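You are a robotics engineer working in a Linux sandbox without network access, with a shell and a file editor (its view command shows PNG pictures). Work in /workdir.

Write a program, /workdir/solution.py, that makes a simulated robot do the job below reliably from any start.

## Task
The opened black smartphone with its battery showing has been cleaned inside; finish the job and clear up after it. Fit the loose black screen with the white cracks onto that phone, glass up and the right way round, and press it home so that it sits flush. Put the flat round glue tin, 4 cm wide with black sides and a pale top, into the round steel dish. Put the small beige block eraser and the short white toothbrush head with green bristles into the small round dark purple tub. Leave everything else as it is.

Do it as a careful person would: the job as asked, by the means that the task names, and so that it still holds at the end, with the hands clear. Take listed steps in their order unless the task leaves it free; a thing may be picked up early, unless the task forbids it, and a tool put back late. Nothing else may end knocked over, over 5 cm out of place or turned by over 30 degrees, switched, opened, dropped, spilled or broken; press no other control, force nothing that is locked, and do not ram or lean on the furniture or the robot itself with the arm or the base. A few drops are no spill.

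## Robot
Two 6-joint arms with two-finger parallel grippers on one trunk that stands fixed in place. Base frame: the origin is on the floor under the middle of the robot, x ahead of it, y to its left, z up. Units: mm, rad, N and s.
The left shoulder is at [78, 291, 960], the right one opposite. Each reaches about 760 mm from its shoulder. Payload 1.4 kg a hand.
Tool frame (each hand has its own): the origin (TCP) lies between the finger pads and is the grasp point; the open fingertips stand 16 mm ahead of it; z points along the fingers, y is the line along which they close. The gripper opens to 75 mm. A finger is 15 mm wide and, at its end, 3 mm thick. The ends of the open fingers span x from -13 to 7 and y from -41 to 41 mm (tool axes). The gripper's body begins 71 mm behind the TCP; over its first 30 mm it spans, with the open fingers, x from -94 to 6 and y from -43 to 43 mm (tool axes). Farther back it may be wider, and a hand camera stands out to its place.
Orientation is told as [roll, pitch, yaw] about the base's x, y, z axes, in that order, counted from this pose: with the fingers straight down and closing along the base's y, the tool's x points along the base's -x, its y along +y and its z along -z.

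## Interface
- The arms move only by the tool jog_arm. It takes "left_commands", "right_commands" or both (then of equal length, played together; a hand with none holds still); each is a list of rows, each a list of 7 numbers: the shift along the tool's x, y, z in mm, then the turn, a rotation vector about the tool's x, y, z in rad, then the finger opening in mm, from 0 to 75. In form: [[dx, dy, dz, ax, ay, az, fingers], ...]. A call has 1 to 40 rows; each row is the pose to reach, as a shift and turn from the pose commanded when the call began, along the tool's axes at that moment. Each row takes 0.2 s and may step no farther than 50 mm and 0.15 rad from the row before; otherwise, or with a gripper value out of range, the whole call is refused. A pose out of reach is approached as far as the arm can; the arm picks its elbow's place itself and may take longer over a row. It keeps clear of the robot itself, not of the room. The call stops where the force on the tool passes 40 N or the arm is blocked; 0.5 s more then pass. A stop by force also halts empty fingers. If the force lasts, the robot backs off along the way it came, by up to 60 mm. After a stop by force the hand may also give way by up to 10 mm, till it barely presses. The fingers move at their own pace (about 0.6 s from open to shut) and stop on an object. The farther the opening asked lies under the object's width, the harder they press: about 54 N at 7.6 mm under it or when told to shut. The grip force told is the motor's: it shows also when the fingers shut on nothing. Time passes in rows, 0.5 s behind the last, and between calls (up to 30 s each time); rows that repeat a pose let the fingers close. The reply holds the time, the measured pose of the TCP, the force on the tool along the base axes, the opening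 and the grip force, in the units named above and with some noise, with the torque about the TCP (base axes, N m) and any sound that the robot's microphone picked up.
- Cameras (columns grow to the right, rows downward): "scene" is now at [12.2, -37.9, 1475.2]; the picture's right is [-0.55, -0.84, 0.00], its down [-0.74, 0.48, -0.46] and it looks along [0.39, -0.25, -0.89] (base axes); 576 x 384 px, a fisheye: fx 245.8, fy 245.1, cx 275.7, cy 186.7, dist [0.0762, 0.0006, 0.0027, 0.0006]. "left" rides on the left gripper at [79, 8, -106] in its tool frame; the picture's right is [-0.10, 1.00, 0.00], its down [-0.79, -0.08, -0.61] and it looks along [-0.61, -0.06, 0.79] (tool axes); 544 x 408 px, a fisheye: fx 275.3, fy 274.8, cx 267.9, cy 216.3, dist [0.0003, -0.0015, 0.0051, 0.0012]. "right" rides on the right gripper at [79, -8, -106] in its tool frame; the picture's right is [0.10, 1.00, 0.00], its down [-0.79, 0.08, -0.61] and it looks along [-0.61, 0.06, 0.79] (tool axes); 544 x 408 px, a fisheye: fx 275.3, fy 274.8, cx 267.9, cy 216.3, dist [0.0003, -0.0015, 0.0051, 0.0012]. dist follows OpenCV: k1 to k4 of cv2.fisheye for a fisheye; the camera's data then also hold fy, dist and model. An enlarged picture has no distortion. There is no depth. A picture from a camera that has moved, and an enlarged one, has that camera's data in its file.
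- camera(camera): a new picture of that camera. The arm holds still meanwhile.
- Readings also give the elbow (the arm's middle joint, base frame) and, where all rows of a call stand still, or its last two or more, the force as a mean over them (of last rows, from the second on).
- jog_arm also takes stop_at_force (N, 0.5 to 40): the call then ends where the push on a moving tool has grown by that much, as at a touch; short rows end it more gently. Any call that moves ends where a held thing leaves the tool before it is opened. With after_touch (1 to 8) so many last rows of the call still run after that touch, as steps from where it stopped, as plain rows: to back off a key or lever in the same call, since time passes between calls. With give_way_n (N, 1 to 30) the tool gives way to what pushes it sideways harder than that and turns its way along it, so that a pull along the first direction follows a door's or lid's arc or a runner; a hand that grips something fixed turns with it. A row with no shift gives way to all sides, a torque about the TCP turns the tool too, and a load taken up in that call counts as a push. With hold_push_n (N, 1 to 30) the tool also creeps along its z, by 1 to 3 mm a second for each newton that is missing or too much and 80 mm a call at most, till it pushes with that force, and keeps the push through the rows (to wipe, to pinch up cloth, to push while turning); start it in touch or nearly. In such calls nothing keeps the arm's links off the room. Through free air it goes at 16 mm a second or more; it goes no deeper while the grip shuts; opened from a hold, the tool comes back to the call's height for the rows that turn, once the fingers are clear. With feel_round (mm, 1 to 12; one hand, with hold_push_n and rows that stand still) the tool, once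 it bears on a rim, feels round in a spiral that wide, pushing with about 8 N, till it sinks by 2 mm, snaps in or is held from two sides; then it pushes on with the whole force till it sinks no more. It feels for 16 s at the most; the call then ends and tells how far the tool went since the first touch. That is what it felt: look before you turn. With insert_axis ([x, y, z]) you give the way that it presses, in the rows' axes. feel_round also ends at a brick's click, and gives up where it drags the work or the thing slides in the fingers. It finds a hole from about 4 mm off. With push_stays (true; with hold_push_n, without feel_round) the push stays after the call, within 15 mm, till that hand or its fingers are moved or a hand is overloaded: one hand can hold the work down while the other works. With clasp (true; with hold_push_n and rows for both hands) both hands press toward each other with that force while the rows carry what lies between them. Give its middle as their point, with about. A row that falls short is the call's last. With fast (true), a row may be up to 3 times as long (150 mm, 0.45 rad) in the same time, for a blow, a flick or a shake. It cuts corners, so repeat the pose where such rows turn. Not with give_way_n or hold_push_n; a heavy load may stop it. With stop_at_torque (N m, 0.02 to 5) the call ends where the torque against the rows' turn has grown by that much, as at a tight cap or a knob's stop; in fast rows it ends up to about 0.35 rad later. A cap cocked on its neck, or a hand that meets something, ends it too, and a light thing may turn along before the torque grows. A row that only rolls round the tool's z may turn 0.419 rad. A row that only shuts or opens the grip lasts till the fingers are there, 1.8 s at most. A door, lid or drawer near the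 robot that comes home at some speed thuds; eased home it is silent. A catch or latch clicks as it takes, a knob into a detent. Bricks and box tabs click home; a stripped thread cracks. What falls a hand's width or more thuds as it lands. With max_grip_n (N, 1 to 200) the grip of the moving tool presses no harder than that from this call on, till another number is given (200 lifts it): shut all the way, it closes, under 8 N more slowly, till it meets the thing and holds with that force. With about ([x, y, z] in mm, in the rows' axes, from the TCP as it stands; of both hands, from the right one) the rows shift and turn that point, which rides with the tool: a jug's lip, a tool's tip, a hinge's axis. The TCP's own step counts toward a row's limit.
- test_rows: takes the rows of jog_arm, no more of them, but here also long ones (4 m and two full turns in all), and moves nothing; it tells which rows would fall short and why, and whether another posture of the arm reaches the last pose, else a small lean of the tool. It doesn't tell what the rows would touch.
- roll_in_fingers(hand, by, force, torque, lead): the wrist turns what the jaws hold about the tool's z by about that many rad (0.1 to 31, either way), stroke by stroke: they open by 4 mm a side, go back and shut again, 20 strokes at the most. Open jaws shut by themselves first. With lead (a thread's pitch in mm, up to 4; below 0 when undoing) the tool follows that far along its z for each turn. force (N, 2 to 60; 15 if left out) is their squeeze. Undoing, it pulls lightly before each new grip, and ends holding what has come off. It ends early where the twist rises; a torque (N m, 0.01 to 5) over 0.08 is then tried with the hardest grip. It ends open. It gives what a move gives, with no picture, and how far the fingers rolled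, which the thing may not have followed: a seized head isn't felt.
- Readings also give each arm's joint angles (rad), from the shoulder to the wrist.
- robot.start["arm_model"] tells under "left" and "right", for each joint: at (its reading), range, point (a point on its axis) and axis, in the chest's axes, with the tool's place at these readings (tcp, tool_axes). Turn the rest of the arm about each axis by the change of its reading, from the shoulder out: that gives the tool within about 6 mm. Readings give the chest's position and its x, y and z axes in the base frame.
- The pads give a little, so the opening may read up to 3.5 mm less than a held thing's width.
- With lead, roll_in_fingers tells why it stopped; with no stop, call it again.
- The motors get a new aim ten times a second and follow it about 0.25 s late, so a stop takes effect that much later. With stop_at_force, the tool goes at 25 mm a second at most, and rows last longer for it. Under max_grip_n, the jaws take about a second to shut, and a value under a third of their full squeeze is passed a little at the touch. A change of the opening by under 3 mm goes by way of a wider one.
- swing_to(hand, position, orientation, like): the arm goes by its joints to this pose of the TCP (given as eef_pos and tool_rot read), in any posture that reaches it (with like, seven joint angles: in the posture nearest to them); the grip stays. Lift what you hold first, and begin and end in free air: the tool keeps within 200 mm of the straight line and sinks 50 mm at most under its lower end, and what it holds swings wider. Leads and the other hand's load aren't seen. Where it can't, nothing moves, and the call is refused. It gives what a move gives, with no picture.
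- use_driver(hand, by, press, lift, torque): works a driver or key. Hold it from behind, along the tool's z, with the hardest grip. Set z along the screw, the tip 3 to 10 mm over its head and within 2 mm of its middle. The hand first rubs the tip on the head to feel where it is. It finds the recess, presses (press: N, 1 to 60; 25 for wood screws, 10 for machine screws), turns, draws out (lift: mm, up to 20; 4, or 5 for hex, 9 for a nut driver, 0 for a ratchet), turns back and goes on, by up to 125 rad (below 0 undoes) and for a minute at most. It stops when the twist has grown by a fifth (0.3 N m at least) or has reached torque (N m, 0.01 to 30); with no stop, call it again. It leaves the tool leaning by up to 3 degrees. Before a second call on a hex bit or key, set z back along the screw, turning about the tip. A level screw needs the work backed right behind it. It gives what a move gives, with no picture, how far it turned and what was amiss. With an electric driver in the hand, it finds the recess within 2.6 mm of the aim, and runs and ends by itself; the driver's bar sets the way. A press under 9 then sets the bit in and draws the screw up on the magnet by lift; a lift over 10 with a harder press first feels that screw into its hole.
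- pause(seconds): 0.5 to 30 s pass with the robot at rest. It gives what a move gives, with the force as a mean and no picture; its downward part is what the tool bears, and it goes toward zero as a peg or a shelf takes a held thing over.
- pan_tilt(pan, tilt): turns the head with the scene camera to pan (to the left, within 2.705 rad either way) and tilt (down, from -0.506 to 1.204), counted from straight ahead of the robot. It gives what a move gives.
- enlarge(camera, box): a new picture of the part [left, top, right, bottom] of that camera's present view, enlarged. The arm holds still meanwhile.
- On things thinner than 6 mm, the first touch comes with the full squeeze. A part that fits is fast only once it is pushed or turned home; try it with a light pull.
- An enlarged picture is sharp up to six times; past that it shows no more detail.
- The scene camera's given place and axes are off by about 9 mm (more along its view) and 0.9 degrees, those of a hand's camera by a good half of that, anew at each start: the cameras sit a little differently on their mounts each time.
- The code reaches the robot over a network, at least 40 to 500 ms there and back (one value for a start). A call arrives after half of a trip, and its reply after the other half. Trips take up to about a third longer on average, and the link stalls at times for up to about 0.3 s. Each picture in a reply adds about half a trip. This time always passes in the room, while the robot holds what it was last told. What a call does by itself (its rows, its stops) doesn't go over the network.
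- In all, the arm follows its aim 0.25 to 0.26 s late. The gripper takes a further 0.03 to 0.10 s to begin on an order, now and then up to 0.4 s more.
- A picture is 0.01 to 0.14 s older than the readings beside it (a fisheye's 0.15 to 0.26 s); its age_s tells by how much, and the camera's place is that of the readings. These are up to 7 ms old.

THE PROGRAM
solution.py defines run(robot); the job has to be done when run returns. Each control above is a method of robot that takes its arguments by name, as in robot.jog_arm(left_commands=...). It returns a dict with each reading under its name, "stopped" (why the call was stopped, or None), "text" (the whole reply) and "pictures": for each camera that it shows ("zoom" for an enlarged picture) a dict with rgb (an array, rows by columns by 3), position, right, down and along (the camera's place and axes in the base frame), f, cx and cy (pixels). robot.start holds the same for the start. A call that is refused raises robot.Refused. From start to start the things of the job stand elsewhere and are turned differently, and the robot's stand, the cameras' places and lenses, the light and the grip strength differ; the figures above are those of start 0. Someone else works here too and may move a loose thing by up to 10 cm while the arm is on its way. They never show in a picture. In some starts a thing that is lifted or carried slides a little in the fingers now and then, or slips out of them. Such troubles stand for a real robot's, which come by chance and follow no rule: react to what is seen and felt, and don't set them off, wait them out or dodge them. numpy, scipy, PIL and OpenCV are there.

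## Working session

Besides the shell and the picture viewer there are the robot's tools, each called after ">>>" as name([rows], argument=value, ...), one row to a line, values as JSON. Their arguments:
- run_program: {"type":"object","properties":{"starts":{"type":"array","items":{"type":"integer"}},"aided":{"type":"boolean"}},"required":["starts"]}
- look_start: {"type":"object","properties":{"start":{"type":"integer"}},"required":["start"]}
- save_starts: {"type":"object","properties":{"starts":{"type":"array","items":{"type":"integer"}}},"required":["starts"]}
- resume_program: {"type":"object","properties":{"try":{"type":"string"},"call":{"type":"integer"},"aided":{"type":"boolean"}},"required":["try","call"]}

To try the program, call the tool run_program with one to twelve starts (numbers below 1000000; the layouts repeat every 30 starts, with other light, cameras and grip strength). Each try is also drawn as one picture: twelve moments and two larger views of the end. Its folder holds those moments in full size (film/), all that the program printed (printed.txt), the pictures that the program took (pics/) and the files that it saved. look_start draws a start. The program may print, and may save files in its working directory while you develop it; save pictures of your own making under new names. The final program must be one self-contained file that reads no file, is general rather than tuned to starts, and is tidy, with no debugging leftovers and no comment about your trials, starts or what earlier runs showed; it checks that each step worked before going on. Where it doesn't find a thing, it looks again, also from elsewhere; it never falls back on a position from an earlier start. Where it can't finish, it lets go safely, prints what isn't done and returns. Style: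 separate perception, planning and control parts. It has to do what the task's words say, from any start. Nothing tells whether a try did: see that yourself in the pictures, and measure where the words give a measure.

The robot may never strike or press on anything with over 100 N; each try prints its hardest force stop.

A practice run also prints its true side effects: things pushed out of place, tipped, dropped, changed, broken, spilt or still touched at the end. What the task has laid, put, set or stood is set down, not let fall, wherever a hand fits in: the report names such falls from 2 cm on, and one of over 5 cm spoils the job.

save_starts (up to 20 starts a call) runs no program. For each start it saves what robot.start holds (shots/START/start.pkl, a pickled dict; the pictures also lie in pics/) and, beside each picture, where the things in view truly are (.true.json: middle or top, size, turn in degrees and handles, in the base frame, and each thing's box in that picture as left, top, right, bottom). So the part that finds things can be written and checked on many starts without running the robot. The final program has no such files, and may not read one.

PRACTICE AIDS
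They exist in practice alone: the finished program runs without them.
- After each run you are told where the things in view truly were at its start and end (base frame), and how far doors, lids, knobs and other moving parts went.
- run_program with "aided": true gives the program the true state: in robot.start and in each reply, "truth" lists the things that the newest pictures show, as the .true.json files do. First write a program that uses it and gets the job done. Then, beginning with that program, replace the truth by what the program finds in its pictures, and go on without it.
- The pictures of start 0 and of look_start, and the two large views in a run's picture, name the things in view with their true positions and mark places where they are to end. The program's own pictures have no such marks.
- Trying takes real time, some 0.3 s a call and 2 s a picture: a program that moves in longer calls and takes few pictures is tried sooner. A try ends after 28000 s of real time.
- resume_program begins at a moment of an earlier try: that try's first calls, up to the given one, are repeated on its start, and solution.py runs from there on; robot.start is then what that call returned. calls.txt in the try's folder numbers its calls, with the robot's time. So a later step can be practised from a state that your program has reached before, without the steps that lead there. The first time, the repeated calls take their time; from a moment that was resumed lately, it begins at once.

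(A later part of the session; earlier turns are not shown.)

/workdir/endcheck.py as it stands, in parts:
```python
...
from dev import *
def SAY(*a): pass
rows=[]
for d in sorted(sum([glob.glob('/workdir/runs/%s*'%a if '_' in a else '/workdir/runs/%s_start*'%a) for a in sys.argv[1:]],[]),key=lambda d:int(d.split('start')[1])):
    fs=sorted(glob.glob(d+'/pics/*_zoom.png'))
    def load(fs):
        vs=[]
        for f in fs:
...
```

```bash
cd /workdir && cat parts/p4_find.py
```

```text
# ======================================================================
# Perception: finding the things of the job
# ======================================================================

PHONE_SIZE, PHONE_TOP = (157.8, 72.35), MAT + 7
SCREEN_SIZE, SCREEN_TOP = (155.8, 70.2), MAT + 3.3
TIN_WIDTH, TIN_LID, TIN_HEIGHT = 42.0, 38.5, 11.0
TUB_RADIUS, TUB_FLOOR, TUB_RIM = 33.0, MAT + 5, MAT + 34
DISH_RADIUS, DISH_FLOOR, DISH_RIM = 74.5, MAT + 21, MAT + 49
ERASER_WIDTH, ERASER_HEIGHT = 24.0, 9.0
BRUSH_LENGTH, BRUSH_NECK = 63.0, 7.0
HOLDERS = {"tin": "dish", "eraser": "tub", "brush": "tub"}
RADII = {"dish": DISH_RADIUS, "tub": TUB_RADIUS}
BLOCKS = {"tin": (TIN_WIDTH, TIN_HEIGHT), "eraser": (ERASER_WIDTH, ERASER_HEIGHT)}

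SLABS = (SCREEN_SIZE, 9.0), (PHONE_SIZE, 10.0)
SLAB_OUTLINES = SCREEN_OUTLINE, PHONE_OUTLINE = [Outline.rectangle(*size, corner) for size, corner in SLABS]
SLIDING, TUMBLING = np.array([8, 8, 1e-3, 1e-5, 1e-5, 1e-5]), np.array([8, 8, 8, 0.2, 0.2, 1e-5])


def ramp(values, low, high):
    return np.clip((values - low) / (high - low), 0, 1).astype(np.float32)


def disc_kernel(size):
    return cv2.getStructuringElement(cv2.MORPH_ELLIPSE, (size, size))


def colour_cast(views):
    """The colour of grey things and the brightness of the mat in some views."""
    pixels = np.vstack([view.rgb[::3, ::3][view.usable[::3, ::3] > 0] for view in views]).astype(float)
    high, low = pixels.max(axis=1), pixels.min(axis=1)
    grey = pixels[(high - low < 0.22 * high) & (high > 45) & (high < 240)]
    tint = np.median(grey / grey.mean(axis=1, keepdims=True), axis=0) if len(grey) > 200 else np.ones(3)
    mat = pixels[pixels[:, 0] < 0.55 * pixels[:, 1], 1]
    return tint * (np.percentile(mat, 65) if len(mat) > 200 else 150.0)


class Tones(Plan):
    """A plan that tells, from 0 to 1, how much each spot looks like each material."""

    def __init__(self, views, centre, half, z, grain):
        super().__init__(views, centre, half, z, grain)
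        rgb = self.rgb / colour_cast(views).astype(np.float32)
        red, green, blue = np.moveaxis(rgb / (rgb.max(axis=2, keepdims=True) + 0.12), 2, 0)
        self.value = rgb.mean(axis=2).astype(np.float32)
        self.bench = ramp(blue - red, 0.2, 0.38)
        self.dark = ramp(self.value, 0.55, 0.35)
        self.pale = ramp(self.value, 0.65, 0.9) * ramp(blue - red, 0.25, 0.12)
        self.purple = ramp((red + blue) / 2 - green, 0.02, 0.07) * self.dark
        self.green = ramp(green - np.maximum(red, blue), 0.01, 0.09)
        self.orange = ramp(red - blue, 0.25, 0.4) * ramp(red - green, 0.08, 0.18)
        yellow = (red + green) / 2 - blue
        self.beige = (ramp(yellow, 0.02, 0.06) * ramp(yellow, 0.34, 0.24) * ramp(np.abs(red - green), 0.13, 0.07)
                      * ramp(self.value, 0.25, 0.4))
        self.glare = ramp(self.rgb[..., 1], 220, 240) * (1 - self.bench)
        fine, coarse = (cv2.GaussianBlur(np.log(self.value + 0.15), (0, 0), blur / grain) for blur in (0.6, 1.8))
        self.busy = ramp(np.abs(fine - coarse), 0.02, 0.06)

    def mean(self, tone, shape, frame):
        """The mean of a tone over a shape that lies at a pose."""
        local = apply(inverse(frame), self.points)
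        inside = shape(local[..., 0], local[..., 1]) & self.seen
        return float(tone[inside].mean()) if inside.any() else 0.0

    def search(self, parts, size, yaws=(0.0,), count=1):
        """The poses at which most of each (tone, shape) part shows that tone, best first, with their scores."""
        steps = np.arange(-int(size / self.grain), int(size / self.grain) + 1) * self.grain
        x, y = np.meshgrid(steps, steps)
        seen = self.seen.astype(np.float32)
        tones = [tone * seen + 0.4 * (1 - seen) for tone, _ in parts]
        best, best_yaw = np.zeros(seen.shape, np.float32), np.zeros(seen.shape)
        for yaw in yaws:
            score = 1.0
            for tone, (_, shape) in zip(tones, parts):
                kernel = shape(x * np.cos(yaw) + y * np.sin(yaw), y * np.cos(yaw) - x * np.sin(yaw)).astype(np.float32)
                score = score * cv2.filter2D(tone, -1, kernel / kernel.sum(), borderType=cv2.BORDER_REPLICATE)
            best_yaw[score > best] = yaw
            best = np.maximum(best, score)
        found = []
        for _ in range(count):
            v, u = np.unravel_index(np.argmax(best), best.shape)
            found.append((level(*self.places((u, v)), best_yaw[v, u]), float(best[v, u])))
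            cv2.circle(best, (int(u), int(v)), int(0.4 * size / self.grain), 0, -1)
        return found


def ring(inner, outer):
    return lambda x, y: (np.hypot(x, y) >= inner) & (np.hypot(x, y) <= outer)


def arc(inner, outer, quarter):
    return lambda x, y: ring(inner, outer)(x, y) & (np.abs(wrap(np.arctan2(y, x) - quarter * np.pi / 2)) <= np.pi / 4)


def patch(back, front, right, left):
    return lambda x, y: (x >= back) & (x <= front) & (y >= right) & (y <= left)


def border(size, inner, outer):
    """A band along the edge of a rectangle with round corners; distances count outward."""
    def shape(x, y):
        distance = box_distance(x, y, size[0] - 18, size[1] - 18) - 9
        return (distance >= inner) & (distance <= outer)
    return shape


def box_distance(x, y, length, width):
    x, y = np.abs(x) - length / 2, np.abs(y) - width / 2
    return np.hypot(np.maximum(x, 0), np.maximum(y, 0)) + np.minimum(np.maximum(x, y), 0)


def corners(frame, size):
    return apply(frame, [(a * size[0] / 2, b * size[1] / 2, 0) for a in (-1, 1) for b in (-1, 1)])


def laid_flat(frame, z):
    return level(*frame[:2, 3], z, yaw_of(frame))


def slab_kind(views, frame):
    """Tells the opened phone from the cracked screen, and turns the pose so that x points to its top end."""
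    tones = Tones(views, frame[:3, 3], 90, frame[2, 3], 0.6)
    if tones.mean(tones.bench, border(SCREEN_SIZE, -5, -2), frame) > 0.22:
        return None, frame
    flipped = frame @ level(0, 0, 0, np.pi)
    left, right = (tones.mean(tones.busy, patch(-62, 62, 6, 28), f) for f in (frame, flipped))
    if min(left, right) > 0.3:
        low, high = (tones.mean(tones.orange, patch(-75, -50, -32, 32), f) for f in (frame, flipped))
        return "phone" if max(low, high) > 0.02 else None, frame if low > high else flipped
    cracked = max(left, right) > max(0.1, 6 * min(left, right))
    return "screen" if cracked else None, frame if left > right else flipped


def far_sides(outline, frame, views):
    """The part of a phone's outline whose side wall is turned away from the cameras."""
    eye = apply(inverse(frame), views[0].pose[:3, 3])
    return outline.where(outline.outward @ eye < 0.25 * eye[2])


def find_slabs(views, centre, half, height_error=2.0, least_share=0.7):
    """The opened phone and the cracked screen, by name, as far as they show."""
    tones = Tones(views, centre, half, PHONE_TOP - 2, 1.5)
    parts = [(1 - tones.bench, border(SCREEN_SIZE, -4, 0)), (1 - tones.bench, border(SCREEN_SIZE, -40, -4)),
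             (tones.bench, border(SCREEN_SIZE, 1, 5))]
    found = {}
    for frame, score in tones.search(parts, 92, np.radians(np.arange(0, 180, 3)), 5):
        kind, frame = slab_kind(views, frame)
        if kind is None or kind in found or score < 0.35:
            continue
        outline = far_sides(PHONE_OUTLINE if kind == "phone" else SCREEN_OUTLINE, frame, views)
        frame, share = fit_outline([(view, outline) for view in views], frame,
                                   np.array([5, 5, height_error, 0.004, 0.004, 0.05]), (6, 3, 1.5, 1.5), cyanness)
        KEEP('slab', kind, score, share)  #dbg
        if share > least_share:
            found[kind] = frame
    return found


def levelled_pose(views, centre, half):
    """The pose of the views' camera, set right in height and lean by the phone or screen, whose sizes are known."""
    for name, top in (("phone", PHONE_TOP), ("screen", SCREEN_TOP)):
        for error in (8, -14, 30):
            lowered = [view.counted_from(level(0, 0, error)) for view in views]
            slab = find_slabs(lowered, centre, half, 12, 0.87).get(name)
            if slab is not None:
                return laid_flat(slab, top) @ inverse(slab) @ lowered[0].pose
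    return views[0].pose


def find_screen_on(views, phone):
    """The screen's rough pose where it covers some of the phone, or None."""
    tones = Tones(views, phone[:3, 3], 190, PHONE_TOP + 1, 1.5)
    under = border(PHONE_SIZE, -np.inf, 2)(*np.moveaxis(apply(inverse(phone), tones.points), 2, 0)[:2])
    parts = [(1 - tones.bench, border(SCREEN_SIZE, -4, 0)), (1 - tones.bench, border(SCREEN_SIZE, -40, -4)),
             (np.maximum(tones.bench, 0.9 * under).astype(np.float32), border(SCREEN_SIZE, 1, 5))]
    for frame, score in tones.search(parts, 92, np.radians(np.arange(0, 180, 3)), 4):
        kind, frame = slab_kind(views, frame)
        if kind == "screen" and score > 0.35:
            return frame
    return None


def beyond(frame, slab, eye, rays):
    """How far rays from an eye pass outside of the top face of the screen or the phone."""
    (length, width), corner = slab
    eye, rays = apply(inverse(frame), eye), rays @ frame[:3, :3]
    x, y, _ = (eye - rays * eye[2] / rays[:, 2:]).T
    return box_distance(x, y, length - 2 * corner, width - 2 * corner) - corner


def fit_pair(views, frames, spreads, reaches):
    """Fits the poses of the screen and the phone to their joint silhouette, in views from one place.

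    Returns the two poses, and for each the share of its own part of the silhouette that was found;
    that share is nought if its ends are missing.
    """
    change, eye = np.zeros(12), views[0].pose[:3, 3]
    moved = lambda twelve: [frames[0] @ step(twelve[:6]), frames[1] @ step(twelve[6:])]
    gaps = lambda twelve, rays: np.array([beyond(frame, slab, eye, rays) for frame, slab in zip(moved(twelve), SLABS)])
    for reach in reaches:
        edges = [(view, find_edges(view, outline, frame, reach, cyanness))
                 for frame, outline in zip(moved(change), SLAB_OUTLINES) for view in views]
        rays = np.vstack([view.rays(edge.pixels) @ view.pose[:3, :3].T for view, edge in edges])
        scale, noise, seen, found = (np.concatenate([getattr(edge, name) for _, edge in edges])
                                     for name in ("scale", "noise", "seen", "found"))
        if found.sum() < 12:
            return frames, [0.0, 0.0]
        weight = (scale / noise)[found]
        change = robust_fit(lambda x: gaps(x, rays[found]).min(axis=0) * weight, change, np.ravel(spreads))
    owner = np.repeat([0, 1], [len(views) * len(outline.points) for outline in SLAB_OUTLINES])
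    expected = np.vstack([apply(frame, outline.points) - eye
                          for frame, outline in zip(moved(change), SLAB_OUTLINES) for _ in views])
    exposed = seen & (gaps(change, expected).max(axis=0) > 0.3) & (gaps(change, expected).min(axis=0) > -0.01)
    agrees = found & (np.abs(gaps(change, rays).min(axis=0)) * scale < 1.5)
    at_end = np.concatenate([np.abs(outline.outward[:, 0]) > 0.9 for outline in SLAB_OUTLINES for _ in views])
    share = lambda part: np.sum(agrees & part) / max(part.sum(), 12)
    parts = [exposed & (owner == i) for i in (0, 1)]
    return moved(change), [share(part) * ((part & at_end).sum() < 20 or share(part & at_end) > 0.3) for part in parts]


def lid_search(views, centre, half, z):
    """The best level pose for the tin's lid, a pale disc in a dark ring; its score; and the edges of pale blobs."""
    tones = Tones(views, centre, half, z, 0.8)
    brightest = cv2.dilate(cv2.GaussianBlur(tones.value, (0, 0), 0.8), np.ones((9, 9)))
    shade = ramp(1 - tones.value / (brightest + 0.01), 0.15, 0.4)
    lid = ramp(tones.value, 0.5, 0.75) * (1 - tones.bench) * (1 - shade)
    parts = [(lid, ring(0, 13)), (lid, ring(14, 18))] + [(shade, arc(19.7, 21.1, k)) for k in range(4)]
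    blobs = cv2.morphologyEx((lid > 0.5).astype(np.uint8), cv2.MORPH_OPEN, disc_kernel(15))
    edges = [tones.places(edge[::3, 0]) for edge in cv2.findContours(blobs, cv2.RETR_LIST, cv2.CHAIN_APPROX_NONE)[0]
             if 450 < cv2.contourArea(edge) * tones.grain ** 2 < 2400]
    return *tones.search(parts, 24)[0], edges


def disc_behind(eye, points, radius):
    """The pose of the disc whose edge, seen from an eye, passes through some points."""
    start = pose(None, points.mean(axis=0))
    slab = (2 * radius, 2 * radius), radius
    change = robust_fit(lambda six: 2 * beyond(start @ step(six), slab, eye, points - eye), np.zeros(6), TUMBLING)
    return start @ step(change)


def find_lid(views, centre, half, z):
    """The tin's lid, at the height z unless it is clearly slanted or raised."""
    eye, found = views[0].pose[:3, 3], []
    level_lid, _, edges = lid_search(views, centre, half, z)
    lid = [(view, Outline.ellipse(TIN_LID, TIN_LID, 64)) for view in views]
    for frame in [level_lid] + [disc_behind(eye, edge, TIN_LID / 2 - 0.4) for edge in edges]:
        frame = fit_outline(lid, frame, TUMBLING, (3, 1.5, 1), lambda colours: -brightness(colours))[0]
        found.append((frame, lid_search([view.counted_from(frame) for view in views], (0, 0), 30, 0)[1]))
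    frame, score = max(found, key=lambda option: option[1])
    if np.linalg.norm(frame[2, :2]) < 0.1:
        frame = pose(None, frame[:3, 3])
    lowest = z + TIN_WIDTH / 2 * np.linalg.norm(frame[2, :2])
    if frame[2, 3] < lowest + 0.035 * np.linalg.norm(frame[:3, 3] - eye):
        frame = slid(frame, eye, lowest)
    return frame, score


def find_underside(views, centre, half, z):
    """The bottom of a tin that lies upside down: a plain disc with an edge all round."""
    tones = Tones(views, centre, half, z, 0.8)
    fine = cv2.GaussianBlur(np.log(tones.rgb + 20), (0, 0), 0.7)
    edge = ramp(cv2.morphologyEx(fine, cv2.MORPH_GRADIENT, disc_kernel(3)).max(axis=2), 0.07, 0.18)
    plain = (1 - edge) * (1 - tones.bench)
    parts = [(plain, ring(0, 14)), (plain, ring(16, 18.5))] + [(edge, arc(20.4, 21.6, k)) for k in range(4)]
    return tones.search(parts, 24)[0]


def find_tub(views, centre, half, z):
    """The middle of the tub's rim."""
    tones = Tones(views, centre, half, z, 1.0)
    parts = [(tones.purple, ring(29, 32.5)), (1 - tones.purple, ring(33.5, 37)), (1 - tones.bench, ring(0, 29))]
    frame, score = tones.search(parts, 40)[0]
    rim = far_sides(Outline.ellipse(2 * TUB_RADIUS, 2 * TUB_RADIUS), frame, views)
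    return fit_outline([(view, rim) for view in views], frame, SLIDING, (7, 3, 1.5), cyanness)[0], score


def find_dish(views, centre, half, z):
    """The middle of the dish's rim, which may reach far beyond the searched area."""
    tones = Tones(views, centre, np.add(half, 60), z, 1.0)
    steel = 1 - tones.bench
    parts = [(steel, ring(DISH_RADIUS - 7, DISH_RADIUS - 1)), (steel, ring(0, DISH_RADIUS - 7)),
             (1 - steel, ring(DISH_RADIUS + 1, DISH_RADIUS + 6)), (tones.busy, ring(DISH_RADIUS - 2, DISH_RADIUS + 1))]
    return tones.search(parts, DISH_RADIUS + 8)[0]


def find_eraser(views, centre, half, z):
    """The middle of the eraser's top: a beige blob that ends on all sides; near a known place it may be washed out."""
    tones = Tones(views, centre, half, z, 0.8)
    beige = np.maximum(tones.beige, tones.glare) if np.max(half) < 50 else tones.beige
    disc = disc_kernel(13)
    solid = cv2.morphologyEx(cv2.GaussianBlur(beige, (0, 0), 0.8), cv2.MORPH_OPEN, disc)
    parts = [(solid, ring(0, 6)), (solid, ring(6, 10)), (0.5 + 0.5 * tones.bench, ring(15, 22))]
    frame, score = tones.search(parts + [(1 - solid, arc(17, 21, k)) for k in range(4)], 24)[0]
    lit = ramp(tones.value / (tones.mean(tones.value, ring(0, 5), frame) + 0.01), 0.65, 0.8)
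    top = cv2.morphologyEx(np.minimum(solid, cv2.GaussianBlur(lit, (0, 0), 1.0)), cv2.MORPH_OPEN, disc)
    points = tones.points
    for _ in range(3):
        weight = (ramp(top, 0.2, 0.5) + 1e-6) * (np.linalg.norm(points - frame[:3, 3], axis=-1) < 17)
        frame = pose(None, np.tensordot(weight, points, 2) / weight.sum())
    KEEP('etop', np.dstack([tones.rgb, 255 * top]) if np.max(half) < 100 else None)  #dbg
    return frame, score


def find_eraser_on_edge(views, centre, half, z):
    """An eraser that stands on its edge, whose lit top is a beige bar; the pose lies at the usual height z."""
    tones = Tones(views, centre, half, MAT + ERASER_WIDTH, 0.8)
    brightest = cv2.dilate(cv2.GaussianBlur(tones.value * (tones.beige > 0.5), (0, 0), 1.0), np.ones((15, 15)))
    lit = tones.beige * ramp(tones.value / (brightest + 0.01), 0.6, 0.8)
    ends = lambda x, y: patch(15, 20, -4, 4)(np.abs(x), y)
    parts = [(lit, patch(-8, 8, -3.5, 0)), (lit, patch(-8, 8, 0, 3.5)), (1 - lit, patch(-10, 10, 5.5, 9)),
             (1 - lit, patch(-10, 10, -9, -5.5)), (1 - lit, ends), (tones.bench, ring(15, 22))]
    frame, score = tones.search(parts, 24, np.radians(np.arange(0, 180, 10)))[0]
    return level(*frame[:2, 3], z), score


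def brush_search(views, centre, half, z, parts_in):
    """The middle of the brush, by the parts that parts_in(tones) lists; x runs from the neck's end to the bristles."""
    yaws = np.radians(np.arange(0, 360, 10))
    for grain in (1.2, 0.5):
        tones = Tones(views, centre, half, z, grain)
        frame, score = tones.search(parts_in(tones), 38, yaws)[0]
        centre, half, yaws = frame[:3, 3], 45, yaw_of(frame) + np.radians(np.arange(-8, 9, 2))
    return frame, score


def beside_neck(x, y):
    return patch(-27, -2, 4.5, 8)(x, np.abs(y))


def beside_head(x, y):
    return patch(8, 28, 9, 12)(x, np.abs(y))


def find_brush(views, centre, half, z):
    """A brush with its bristles up."""
    return brush_search(views, centre, half, z, lambda tones: [
        (tones.pale, patch(-27, 3, -2.8, 2.8)), (1 - tones.pale, beside_neck),
        (tones.green, patch(9, 28, -6.5, 6.5)), (1 - tones.pale, patch(-35, -30, -3, 3))])


def find_rolled_brush(views, centre, half, z):
    """A brush that has rolled over, by its neck and either the green ring at that end or its broad white back."""
    by_ring = brush_search(views, centre, half, z, lambda tones: [
        (tones.pale, patch(-25, 3, -2.8, 2.8)), (tones.bench, beside_neck),
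        (np.maximum(1 - tones.bench, tones.green), patch(9, 28, -4, 4)),
        (cv2.dilate(tones.green, disc_kernel(2 * round(2 / tones.grain) + 1)), patch(-32, -28, -3, 3))])
    by_back = brush_search(views, centre, half, z, lambda tones: [
        (tones.pale, patch(-25, 3, -2.8, 2.8)), (tones.bench, beside_neck), (tones.pale, patch(6, 29, -5, 5)),
        (1 - tones.pale, beside_head), (1 - tones.pale, patch(-38, -34, -3, 3)),
        (1 - tones.pale, patch(34, 38, -5, 5))])
    KEEP('find', 'by_back', None, by_back[1])  #dbg
    return max(by_ring, by_back, key=lambda found: found[1])


# For each thing: its finder, its usual height and the least score; and the same for a thing that has fallen over.
FINDERS = {"tin": (find_lid, MAT + TIN_HEIGHT, 0.3), "eraser": (find_eraser, MAT + ERASER_HEIGHT, 0.3),
           "brush": (find_brush, MAT + BRUSH_NECK / 2, 0.35), "tub": (find_tub, TUB_RIM, 0.25),
           "dish": (find_dish, DISH_RIM, 0.21)}
FALLEN_FINDERS = {"tin": (find_underside, 0.2), "eraser": (find_eraser_on_edge, 0.5),
                  "brush": (find_rolled_brush, 0.6)}


def find(name, views, centre, half, z=None, may_stand=lambda frame: True, may_have_fallen=lambda frame: True):
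    """The pose of a thing within half of centre, or None; z is the height to expect, if not its usual one.

    A faint likeness counts only where may_stand allows, and that of a fallen thing where may_have_fallen does.
    """
    finder, usual, least = FINDERS[name]
    z = usual if z is None else z
    frame, score = finder(views, centre, half, z)
    KEEP('find', name, frame, score)  #dbg
    if score > least + 0.15:
        return frame
    if name in FALLEN_FINDERS:
        finder, sure = FALLEN_FINDERS[name]
        fallen, fallen_score = finder(views, centre, half, z)
        KEEP('find', 'fallen_' + name, fallen, fallen_score)  #dbg
        if fallen_score > sure and may_have_fallen(fallen):
            return fallen
    return frame if score > least and may_stand(frame) else None


def triangulate(frame, eye, other, other_eye, noise):
    """Sets a sighting's height right by another one; noise is its error along the thing, across it and in height.

    Returns the new pose, and by how many times their error the two sightings still differ.
    """
    slope, other_slope = ((f[:3, 3] - e) / (f[2, 3] - e[2]) for f, e in ((frame, eye), (other, other_eye)))
    shift = slid(other, other_eye, frame[2, 3])[:3, 3] - frame[:3, 3]
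    parallax, gap = ((frame[:3, :3].T @ v)[:2] / noise[:2] for v in (slope - other_slope, shift))
    rise = np.clip(parallax @ gap / (parallax @ parallax + noise[2] ** -2), -3, 16)
    return slid(frame, eye, frame[2, 3] + rise), float(np.linalg.norm(gap - rise * parallax))


def bare(view, frame, radius):
    """The share of a disc round a pose that shows nothing but the mat."""
    tones = Tones([view], frame[:3, 3], radius + 4, frame[2, 3], 1.0)
    SAY('bare', round(tones.mean(tones.bench, ring(0, radius), frame), 2))  #dbg
    return tones.mean(tones.bench, ring(0, radius), frame)


def shows_brush_back(tones, tub):
    """Whether the white back of a brush shows in the tub; unlike the sheen on its floor, the neck has sharp edges."""
    slope = cv2.morphologyEx(tones.value, cv2.MORPH_GRADIENT, disc_kernel(3)) / (tones.value + 0.4)
    edge = cv2.dilate(ramp(slope, 0.15, 0.3), disc_kernel(3))
    white = tones.pale * (np.linalg.norm(tones.points - tub[:3, 3], axis=-1) < TUB_RADIUS)
    parts = [(white, patch(-14, 0, -2, 2)), (white, patch(3, 14, -3, 3)), (white, patch(14, 24, -3, 3)),
             (edge, patch(-14, 0, 3, 4)), (edge, patch(-14, 0, -4, -3))]
    KEEP('find', 'back', None, tones.search(parts, 30, np.radians(np.arange(0, 360, 8)))[0][1])  #dbg
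    return tones.search(parts, 30, np.radians(np.arange(0, 360, 8)))[0][1] > 0.33


def shows_inside(views, name, holder):
    """Whether a thing shows inside the dish or the tub whose rim is at the pose holder."""
    if name == "tin":
        tin = find("tin", views, holder[:3, 3], DISH_RADIUS + 15, DISH_FLOOR + TIN_HEIGHT)
        return tin is not None and apart(slid(tin, views[0].pose[:3, 3], holder[2, 3]), holder) < DISH_RADIUS - 5
    tones = Tones(views, holder[:3, 3], TUB_RADIUS + 4, holder[2, 3], 0.6)
    tone, least = (tones.beige, 0.03) if name == "eraser" else (tones.green * ramp(tones.value, 0.15, 0.3), 0.01)
    share = tones.mean(cv2.morphologyEx(tone, cv2.MORPH_OPEN, np.ones((3, 3))), ring(0, TUB_RADIUS - 2), holder)
    KEEP('find', 'in_' + name, None, 10 * share)  #dbg
    return share > least or name == "brush" and shows_brush_back(tones, holder)


class Survey:
    """What the head's overview pictures, and any later looks from elsewhere, show of the bench."""

    CENTRE, HALF = (510, 0), (250, 330)

    def __init__(self, views, first=None):
        """first holds the colours and the things of the first survey, unless this is the first."""
        self.map = BenchMap(views, self.CENTRE, self.HALF)
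        self.tones = Tones(views, self.CENTRE, self.HALF, CLUTTER, 1.0)
        self.things, self.eyes, self.stowed = {}, {}, set()
        self.first_colours, self.first_things = first or (self.tones.rgb, self.things)
        self.changes = np.abs(self.tones.rgb - self.first_colours).max(axis=2) > 40
        self.add(views)

    def has_changed(self, frame):
        """Whether the bench looks different at a pose than it did in the first survey."""
        SAY('changed', round(self.tones.mean(self.changes, ring(0, 12), frame), 2))  #dbg
        return self.tones.mean(self.changes, ring(0, 12), frame) > 0.12

    def _find(self, name, views):
        """Seeks a thing all over the bench; it can only have come to a new place if that place has changed."""
        def may_stand(frame):
            return apart(frame, self.first_things.get(name, frame)) < 15 or self.has_changed(frame)

        return find(name, views, self.CENTRE, self.HALF, may_stand=may_stand, may_have_fallen=self.has_changed)

    def add(self, views):
        """Seeks the things that have not been found yet in views from one place."""
        self.newest = views
        eye, slabs = views[0].pose[:3, 3], find_slabs(views, self.CENTRE, self.HALF)
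        levels = {"phone": PHONE_TOP, "screen": SCREEN_TOP if "phone" in slabs else PHONE_TOP + 2}
        found = {name: slid(frame, eye, levels[name]) for name, frame in slabs.items()}
        found.update({name: self._find(name, views) for name in FINDERS if name not in self.things})
        for name, frame in found.items():
            if frame is not None and name not in self.things:
                self.things[name], self.eyes[name] = frame, eye
        self.stowed |= {name for name, holder in HOLDERS.items()
                        if holder in self.things and shows_inside(views, name, self.things[holder])}

    def lies_outside(self, name):
        """Whether a thing has been found on the bench, clear of its holder."""
        holder = HOLDERS[name]
        if name in self.stowed or not {name, holder} <= set(self.things):
            return False
        rim = self.things[holder]
        return apart(slid(self.things[name], self.eyes[name], rim[2, 3]), rim) > RADII[holder] - 5

    def perch(self, name):
        """The pose on its holder's rim at which a thing would look as it does and keep its balance, or None."""
        if name not in BLOCKS or name not in self.things:
            return None
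        (width, height), rim = BLOCKS[name], self.things[HOLDERS[name]]
        frame = slid(self.things[name], self.eyes[name], rim[2, 3] + height)
        return frame if -width / 4 - 1 < apart(frame, rim) - RADII[HOLDERS[name]] < 3 else None
```

```bash
cd /workdir && python3 - <<'E'
s=open('endcheck.py').read()
s=s.replace("def SAY(*a): pass\n","def SAY(*a): pass\nimport dev,inspect\n_src=open('parts/p4_find.py').read()\n_f=_src[_src.index('def slab_kind'):_src.index('def far_sides')].replace('> 0.02 else','> 0.006 else')\nexec(_f,dev.__dict__)\n")
open('endcheck.py','w').write(s)
E
time python3 endcheck.py 056 057 058
```

```text
real	1m46.506s
user	1m40.035s
sys	0m1.413s
```

View /workdir/v/m.png

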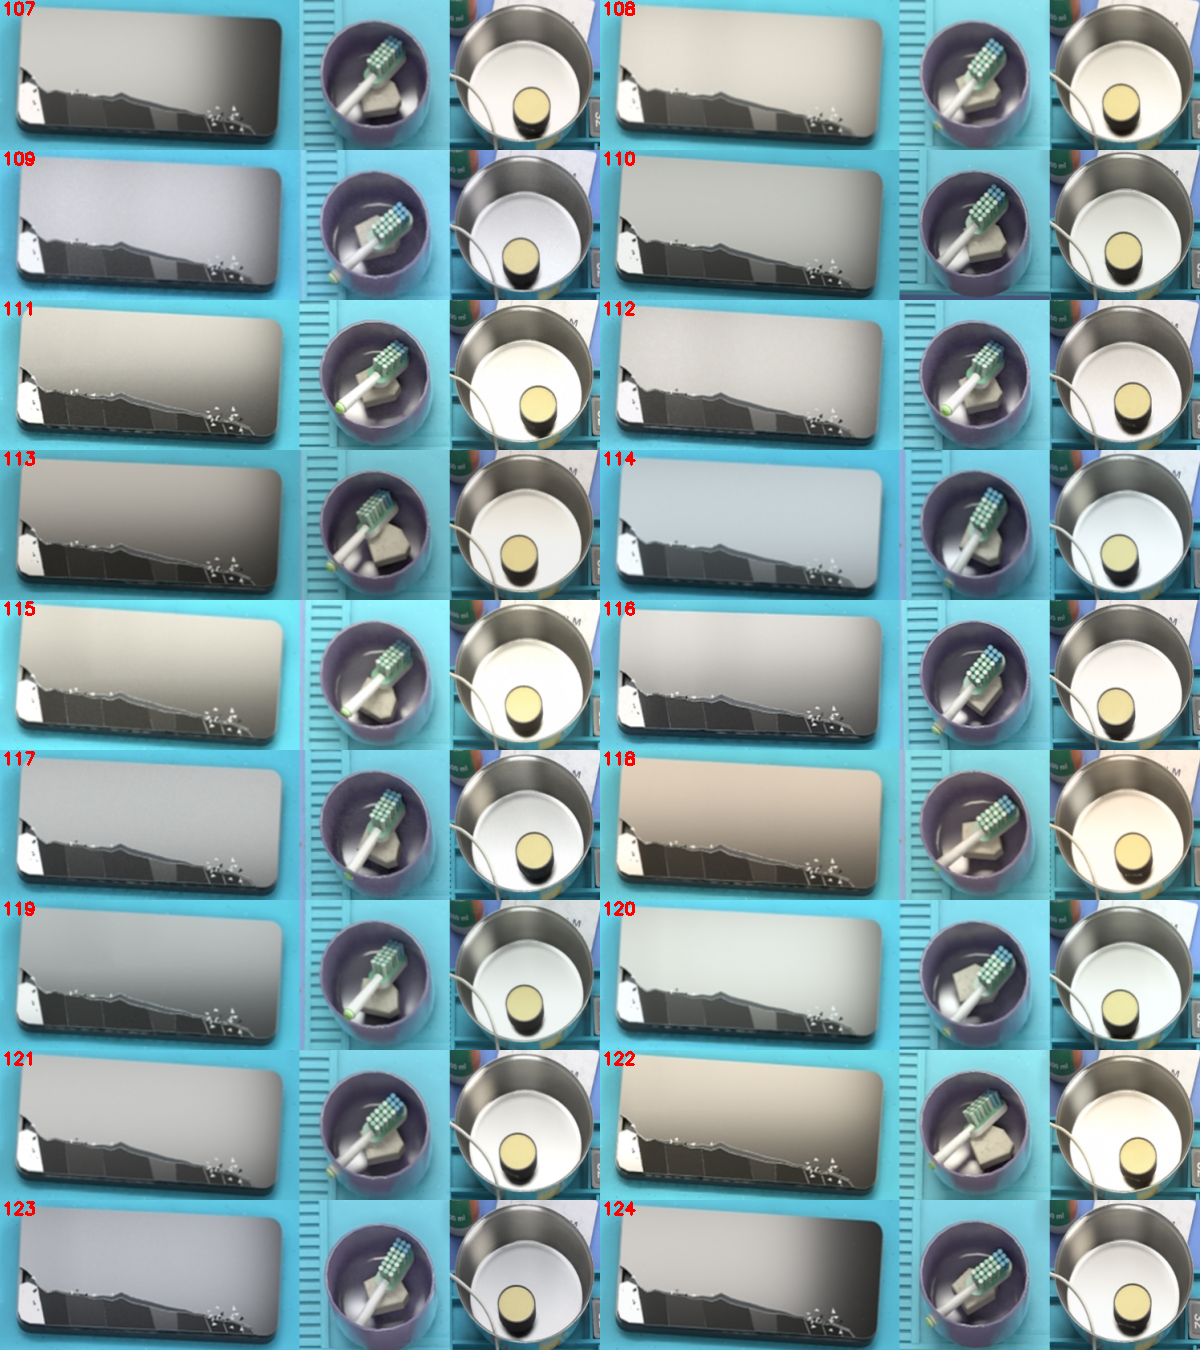

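```bash
cd /workdir && ls runs/058_start124 runs/058_start124/film | head -50; cat runs/058_start124/printed.txt; for d in runs/05[4-8]_start*; do echo -n "$(basename $d): "; tail -n1 $d/printed.txt; done
```

```text
runs/058_start124:
calls.txt
film
film.png
pics
printed.txt
solution.py

runs/058_start124/film:
00_0s.png
01_22s.png
02_43s.png
03_66s.png
04_85s.png
05_99s.png
06_118s.png
07_138s.png
08_178s.png
09_218s.png
10_257s.png
11_288s.png
The job is done.
054_start100: The job is done.
054_start95: The job is done.
054_start96: The job is done.
054_start97: The job is done.
054_start98: The job is done.
054_start99: The job is done.
055_start101: The job is done.
055_start102: The job is done.
055_start103: The job is done.
055_start104: The job is done.
055_start105: The job is done.
055_start106: The job is done.
056_start107: The job is done.
056_start108: The job is done.
056_start109: The job is done.
056_start110: The job is done.
056_start111: The job is done.
056_start112: The job is done.
057_start113: The job is done.
057_start114: The job is done.
057_start115: The job is done.
057_start116: The job is done.
057_start117: The job is done.
057_start118: The job is done.
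058_start119: The job is done.
058_start120: The job is done.
058_start121: The job is done.
058_start122: The job is done.
058_start123: The job is done.
058_start124: The job is done.
```

```bash
cd /workdir && wc -l parts/*.py && cat parts/p8*.py
```

```text
   101 parts/base0.py
    21 parts/e1.py
    32 parts/e2.py
    27 parts/e3.py
    36 parts/e4.py
    72 parts/e5.py
    88 parts/e6.py
    34 parts/e7.py
    20 parts/e8.py
    27 parts/e9.py
    94 parts/p0_geom.py
   102 parts/p1_view.py
   120 parts/p2_outline.py
   140 parts/p3_locate.py
   482 parts/p4_find.py
   102 parts/p5_arm.py
   274 parts/p6_plan.py
   277 parts/p7_hand.py
   425 parts/p8_job.py
    44 parts/x_debug.py
  2518 total


# ======================================================================
# Control: the job
# ======================================================================

class Head:
    """Takes sharp overview pictures of the bench; its camera's pose sets the map's frame."""

    SPOTS = [(x, y, MAT) for x in (400, 620) for y in (-200, 0, 200)]

    def __init__(self, robot):
        self.robot = robot
        robot.pan_tilt(pan=0.0, tilt=1.0)
        self.wide = View(robot.camera(camera="scene")["pictures"]["scene"])
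        self.boxes = [box_round(self.wide, [spot], 50) for spot in self.SPOTS]
        self.first = None

    def survey(self):
        views = [View(self.robot.enlarge(camera="scene", box=box)["pictures"]["zoom"]) for box in self.boxes]
        if self.first is None:
            self.wide.pose = levelled_pose(views, Survey.CENTRE, Survey.HALF)
        for view in views:
            view.pose = self.wide.pose
        KEEP('tiles', views)  #dbg
        survey = Survey(views, self.first)
        self.first = survey.first_colours, survey.first_things
        SURVEY(survey)  #dbg
        return survey


class Stowing:
    """One try at putting a small thing into its holder."""

    def __init__(self, hand, plan, survey, obstacles):
        self.hand, self.item, self.plan, self.survey, self.obstacles = hand, plan.item, plan, survey, obstacles
        self.held, self.taken_at = None, None

    def run(self):
        self.take()
        try:
            self.put()
        except TROUBLE:
            if self.hand.still_holding():
                self.put_back()
            raise

    def grip(self, frame, height=0.0):
        return raised(grip_pose(self.item, frame, self.plan.hold, self.plan.grip_yaw, self.plan.grip_tilt), height)

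    def see_from_above(self):
        """The thing's pose, from a hand's picture and the survey's together."""
        item, mapped = self.item, self.survey.things[self.item.name]
        view = self.hand.located_picture(self.survey.map)
        height = mapped[2, 3] if item.name in self.survey.stowed else None
        seen = find(item.name, [view], mapped[:3, 3], item.span, height)
        KEEP('sight', item.name, view, self.hand.pose(), mapped, seen, (), self.hand.mount)  #dbg
        if seen is None:
            raise Halted(f"the {item.name} is not where it was")
        frame, mismatch = triangulate(seen, view.pose[:3, 3], mapped, self.survey.eyes[item.name], item.noise)
        SAY('sight', item.name, 'd', frame[:3, 3] - mapped[:3, 3], 'mis', round(mismatch, 1))  #dbg
        if mismatch > 8:
            raise Halted(f"the {item.name} has moved")
        return frame

    def see_closely(self, frame):
        """The thing's pose once more, from just over it."""
        item, view = self.item, self.hand.picture()
        seen = find(item.name, [view], frame[:3, 3], item.span, frame[2, 3])
        KEEP('close', item.name, view, self.hand.pose(), frame, seen)  #dbg
        SAY('close: not seen' if seen is None else 'close %s' % (seen[:3, 3] - frame[:3, 3]).round(1))  #dbg
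        seen = frame if seen is None else slid(seen, view.pose[:3, 3], frame[2, 3])
        if apart(seen, frame) > 10 or bare(view, seen, 4) > 0.7:
            raise Halted(f"the {item.name} has moved")
        return seen

    def see_holder(self):
        name = self.item.holder
        mapped, view = self.survey.things[name], self.hand.picture(self.held)
        seen = find(name, [view], mapped[:3, 3], 65) if name == "tub" else None
        KEEP('holder', name, view, self.hand.pose(), mapped, seen)  #dbg
        SAY('holder', name, None if seen is None else seen[:3, 3] - mapped[:3, 3])  #dbg
        if seen is not None and apart(seen, mapped) < 10:
            return between(mapped, seen, 0.5)
        if bare(view, mapped, RADII[name] - 6) > 0.25:
            raise Halted(f"the {name} has moved")
        return mapped

    def take(self):
        hand, item = self.hand, self.item
        hand.opening = item.opening
        hover = look_height(self.plan.grip_tilt)
        hand.reach_out(self.grip(self.survey.things[item.name], hover + 44))
        frame = self.see_from_above()
        hand.move(self.grip(frame, hover), pace=12)
        frame = self.see_closely(frame)
        hand.settle(self.grip(frame, item.depth + 5), 1.5, pace=8)
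        free_sag = hand.sag.copy()
        hand.move(self.grip(frame, -self.plan.deeper), pace=5, learn=0)
        hand.settle(self.grip(frame, -self.plan.deeper), 1.2, tries=4)
        hand.sag = free_sag
        KEEP('grasp', item.name, hand.picture(), hand.pose(), frame)  #dbg
        SAY('at grip', hand.miss(self.grip(frame))[:3], 'toe', apply(hand.pose(), TOE), TR(hand, item.name))  #dbg
        hand.fingers(0, force=20, rows=6)
        SAY('width', hand.width(), TR(hand, item.name))  #dbg
        if not item.least - 4.5 < hand.width() < item.width + 8:
            hand.fingers(item.opening)
            raise Halted(f"the fingers missed the {item.name}")
        self.taken_at = hand.pose()
        self.held = apply(inverse(hand.pose()) @ frame, item.body)
        self.held[:, 1] -= self.held[:, 1].mean()
        hand.leave_place()

    def carry(self, goal):
        """Carries the thing low over the bench to a pose, or to just above it."""
        points = np.vstack([gripper_points(self.item.width), self.held])
        self.hand.move(*self.obstacles.way(self.hand.pose(), goal, points), pace=18)
        self.check_hold()

    def check_hold(self):
        if not self.hand.holding():
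            raise Halted(f"the {self.item.name} has slipped out")

    def put(self):
        hand, item = self.hand, self.item
        holder = self.survey.things[item.holder]
        height = holder[2, 3] + 8 - apply(holder @ self.plan.release, self.held)[:, 2].min()
        self.carry(raised(holder @ self.plan.release, height))
        SAY('carried', apply(hand.pose(), self.held).mean(0), TR(hand, item.name))  #dbg
        release = self.see_holder() @ self.plan.release
        hand.settle(raised(release, height - 3), 1.5, pace=8, tries=3)
        self.check_hold()
        hand.move(release, pace=6, learn=0)
        hand.settle(release, 2.5, tries=2)
        KEEP('release', item.name, hand.picture(), hand.pose(), self.held)  #dbg
        SAY('lowered', hand.miss(release)[:3], apply(hand.pose(), self.held).mean(0), 'low', apply(hand.pose(), self.held)[:, 2].min(), TR(hand, item.name, item.holder))  #dbg
        hand.let_go()
        SAY('let go', TR(hand, item.name, item.holder))  #dbg

    def put_back(self):
        self.carry(self.taken_at)
        self.hand.move(raised(self.taken_at, 2), pace=5, learn=0)


class Fitting:
    """One try at laying the screen on the phone and pressing it home."""

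    # How far the screen's and the phone's poses may be off at a look.
    LOOSE = [5, 5, 4, 0.03, 0.012, 0.05], [4, 4, 3, 0.008, 0.008, 0.03]
    LIFTED = [4, 1.5, 2, 0.03, 0.06, 0.02], [3, 3, 2, 0.005, 0.005, 0.02]
    CARRIED = [0.4, 0.4, 1.5, 0.01, 0.02, 0.005], [4, 4, 2, 0.005, 0.005, 0.02]
    HOVERING = [0.3, 0.3, 0.7, 0.005, 0.01, 0.004], [1.5, 1.2, 0.7, 0.002, 0.002, 0.006]

    NARROW = 64.0

    def __init__(self, hand, end, tilt, bench_map, screen, phone):
        self.hand, self.tilt, self.map = hand, tilt, bench_map
        self.screen, self.phone = screen @ end, phone @ end
        self.held, self.taken_at = None, None
        self.snaps_before = hand.snaps

    def run(self):
        self.approach()
        if apart(self.screen, self.phone) < 2.5:
            self.press()
        if not self.home():
            self.take()
            try:
                self.lay()
            except TROUBLE:
                if self.hand.still_holding():
                    self.put_back()
                raise
            self.press()

    def home(self):
        return self.hand.snaps > self.snaps_before

    def over(self, frame, height, along=0.0):
        return over(frame, height, along, self.tilt)

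    def offset(self):
        """The screen's place and yaw as counted from the phone."""
        gap = inverse(self.phone) @ self.screen
        return np.r_[gap[:3, 3], yaw_of(gap)]

    def see(self, spreads, reaches, wide=None):
        """Looks at the screen and the phone; tells for each what share of its edge was found."""
        hand = self.hand
        if self.held is not None:
            if not hand.holding():
                raise Halted("the screen has slipped out")
            self.screen = hand.pose() @ self.held
        wide = wide or hand.picture()
        views = [wide, hand.enlarged(wide, corners(self.screen, (185, 75)))]
        frames, shares = fit_pair(views, [self.screen, self.phone], spreads, reaches)
        KEEP('see', views, hand.pose(), [self.screen, self.phone], frames, shares, self.held, spreads, reaches)  #dbg
        SAY('see', np.round(100 * np.array(shares)).astype(int), 'ds', six(inverse(self.screen) @ frames[0]), 'dp', six(inverse(self.phone) @ frames[1])[[0, 1, 2, 5]], 'rel', six(inverse(frames[1]) @ frames[0]))  #dbg
        self.screen, self.phone = (new if share > 0.4 else old
                                   for old, new, share in zip((self.screen, self.phone), frames, shares))
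        if self.held is not None:
            self.held = inverse(hand.pose()) @ self.screen
        return shares

    def approach(self):
        hand = self.hand
        hand.opening = self.NARROW
        hand.reach_out(self.over(self.screen, 60, 20))
        wide = hand.located_picture(self.map)
        screen_share, phone_share = self.see(self.LOOSE, (6, 3, 1.5, 1), wide)
        if max(screen_share, phone_share * (apart(self.screen, self.phone) < 5)) < 0.4:
            raise Halted("the screen is not where it was")

    def line_up(self):
        hand = self.hand
        hand.opening = self.NARROW
        for _ in range(3):
            hand.settle(self.over(self.screen, 6.5), 1.0, pace=10)
            if max(self.see(self.LOOSE, (5, 3, 1.5, 1))) < 0.4:
                raise Halted("the screen is not where it was")
            miss = np.abs(hand.miss(self.over(self.screen, 6.5)))
            if miss[1] < 1.2 and miss[3:].max() < 0.015:
                break

    def take(self):
        """Spreads the fingertips just over the glass, so that they find even a narrow gap at its edge, and grips it."""
        hand = self.hand
        self.line_up()
        hand.nudge(self.over(self.screen, 3.2), 0, 2)
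        hand.settle(self.over(self.screen, 0.8), (2.0, 1.2, 0.8), tries=3)
        SAY('on glass', hand.miss(self.over(self.screen, 0))[:3])  #dbg
        hand.fingers(OPEN)
        self.see(self.LIFTED, (4, 2, 1))
        for height in (-2.3, -4.5, -5.8):
            hand.nudge(self.over(self.screen, height), 0, 2)
        self.close_on_edges()
        self.taken_at = hand.pose()
        self.held = inverse(hand.pose()) @ self.screen
        self.held[1:3, 3] = 0, np.clip(self.held[2, 3], 12, 15)
        hand.rise(max(PHONE_TOP + 15 - self.screen[2, 3], 12), pace=4)

    def close_on_edges(self):
        """Shuts the fingers; where they catch the phone under the screen as well, they try again a little higher."""
        hand = self.hand
        for _ in range(5):
            SAY('closing at', hand.miss(self.over(self.screen, 0))[:3], TR(hand, 'phone', 'screen'))  #dbg
            hand.fingers(55, force=20, rows=6)
            SAY('width', hand.width())  #dbg
            if hand.width() < 66:
                break
            if hand.width() < 70.4:
                return
            depth = hand.miss(self.over(self.screen, 0))[2]
            hand.fingers(OPEN)
            hand.settle(self.over(self.screen, max(0.8 - depth, -2.0)), (1.5, 1.0, 0.4), tries=4)
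        raise Halted("the fingers missed the screen")

    def above(self, height, along=0.0):
        """The tool's pose that holds the screen's top face at a height over the phone."""
        return self.phone @ pose(None, (along, 0, height)) @ inverse(self.held)

    def lay(self):
        """Shows the camera the screen's near end, then the phone's, and lines the two up just over the rim."""
        hand = self.hand
        self.see(self.LIFTED, (5, 3, 2, 1))
        hand.move(self.above(16, -8), pace=10)
        self.see((self.LIFTED[0], self.HOVERING[1]), (5, 3, 2, 1))
        SAY('held', six(pose(DOWN) @ self.held), TR(hand, 'phone', 'screen'))  #dbg
        hand.move(self.above(12, 12), pace=6)
        if self.see(self.CARRIED, (9, 5, 2, 1))[1] < 0.5:
            raise Halted("the phone is not where it was")
        for _ in range(6):
            hand.settle(self.above(5.8, 0.4), (0.6, 0.6, 1.2), pace=4, tries=5)
            self.see(self.HOVERING, (3, 1.5, 1))
            along, across, height, yaw = self.offset()
            if abs(along - 0.3) < 0.9 and abs(across) < 0.9 and height < 7.5 and abs(yaw) < 0.012:
                break
        SAY('down', TR(hand, 'phone', 'screen'))  #dbg
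        hand.let_go()
        self.held = None
        hand.rise(10, pace=4)
        SAY('laid', TR(hand, 'phone', 'screen'))  #dbg

    def put_back(self):
        self.hand.move(raised(self.taken_at, 19), pace=10)
        self.hand.move(raised(self.taken_at, 3), pace=4, learn=0)

    def press(self):
        """Presses the glass till it snaps in; the soft arm turns each mm of aim beyond it into about a newton."""
        hand = self.hand
        hand.fingers(30.0)
        hand.move(self.over(self.phone, 10), pace=8)
        for depth in (7, 14):
            hand.move(self.over(self.phone, -depth), pace=3, learn=0)
            SAY('pressed', hand.snaps, hand.miss(self.over(self.phone, 2))[:3], hand.reply[hand.side + '_ft_force'], TR(hand, 'phone', 'screen'))  #dbg
            if self.home():
                break
        hand.rise(12, pace=6)


class Job:
    """Runs the steps, looks at the outcome of each, and tries again where it is not as wanted."""

    TRIES = 6

    def __init__(self, robot):
        self.robot, self.head, self.survey = robot, None, None
        self.hands = {side: Hand(robot, side) for side in ("left", "right")}
        self.undone = {"screen": "the screen is not pressed home on the phone"}
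        self.undone.update({item.name: f"the {item.name} is not in the {item.holder}" for item in ITEMS})

    def run(self):
        self.get_ready()
        if self.fit_screen():
            del self.undone["screen"]
        for item in ITEMS * 2:
            if item.name in self.undone and self.stow(item):
                del self.undone[item.name]

    def get_ready(self):
        """Clears the view, maps the bench, and lets each hand find its place on that map."""
        for hand in self.hands.values():
            hand.get_ready()
        self.head = Head(self.robot)
        self.survey = self.head.survey()
        for hand in self.hands.values():
            self.look_out(hand, lambda view: bool(hand.calibration.fixes))

    def arms(self):
        return {side: hand.arm for side, hand in self.hands.items() if hand.calibration.fixes}

    def look_out(self, hand, enough):
        """Takes pictures from high over the bench till one of them is enough."""
        try:
            for number, place in enumerate(lookouts(hand.arm)):
                (hand.move if number else hand.reach_out)(place)
                if enough(hand.located_picture(self.survey.map)):
                    break
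        except TROUBLE as reason:
            print("Could not look from there:", reason)
        hand.withdraw()

    def seek(self, settled):
        """Looks again with the head, then with each hand, till settled() holds; tells whether it does."""
        def enough(view):
            self.survey.add([view])
            SURVEY(self.survey)  #dbg
            return settled()

        if not settled():
            self.survey = self.head.survey()
        for side in self.arms():
            if not settled():
                self.look_out(self.hands[side], enough)
        return settled()

    def attempt(self, action):
        """Runs one try of a step, clears the view of the bench and surveys the outcome."""
        try:
            action.run()
        except TROUBLE as reason:
            print("Starting over:", reason)
            SAY('HALTED', reason)  #dbg
        action.hand.withdraw()
        self.survey = self.head.survey()

    def screen_and_phone(self, last_phone):
        """Their poses, or None; a phone that the screen has come to cover is where it was last seen."""
        screen, phone = (self.survey.things.get(name) for name in ("screen", "phone"))
        if (screen is None or phone is None) and last_phone is not None:
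            phone = last_phone if phone is None else phone
            screen = find_screen_on(self.survey.newest, phone)
        return None if screen is None or phone is None else (resting(screen, phone), phone)

    def fit_screen(self):
        phone = None
        for _ in range(self.TRIES):
            if not self.seek(lambda: self.screen_and_phone(phone) is not None):
                return False
            screen, phone = self.screen_and_phone(phone)
            plan = plan_fitting(self.arms(), screen, phone)
            SAY('PLAN screen', plan and (plan[0], plan[2]), six(screen), six(phone))  #dbg
            if plan is None:
                return False
            side, end, tilt = plan
            fitting = Fitting(self.hands[side], end, tilt, self.survey.map, screen, phone)
            self.attempt(fitting)
            if fitting.home():
                return True
            phone = laid_flat(fitting.phone @ end, PHONE_TOP)
        return False

    def stow(self, item):
        """Puts a thing away. One that shows in its holder may be balanced on the rim, and is sought there first."""
        failed, rim_is_clear = [], False
        for tries_left in range(self.TRIES, -1, -1):
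            if not self.seek(lambda: item.name in self.survey.stowed or self.survey.lies_outside(item.name)):
                return False
            seems_stowed = item.name in self.survey.stowed
            if seems_stowed:
                perch = self.survey.perch(item.name)
                SAY('perch', perch is not None and perch[:3, 3])  #dbg
                if perch is None or rim_is_clear:
                    return True
                self.survey.things[item.name] = perch
            obstacles = Obstacles(self.survey, item.name)
            plan = plan_transfer(self.arms(), item, self.survey, obstacles, failed) if tries_left else None
            SAY('PLAN', item.name, plan and (plan.side, round(plan.grip_yaw, 2), plan.grip_tilt, plan.deeper, plan.hold, plan.item.opening))  #dbg
            if plan is None:
                return False
            stowing = Stowing(self.hands[plan.side], plan, self.survey, obstacles)
            self.attempt(stowing)
            failed.append(plan)
            rim_is_clear = seems_stowed and stowing.held is None


def run(robot):
    job = Job(robot)
    try:
        job.run()
    except TROUBLE as reason:
        print("Giving up:", reason)
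        for hand in job.hands.values():
            hand.withdraw()
    print("Not done: " + "; ".join(job.undone.values()) if job.undone else "The job is done.")
```

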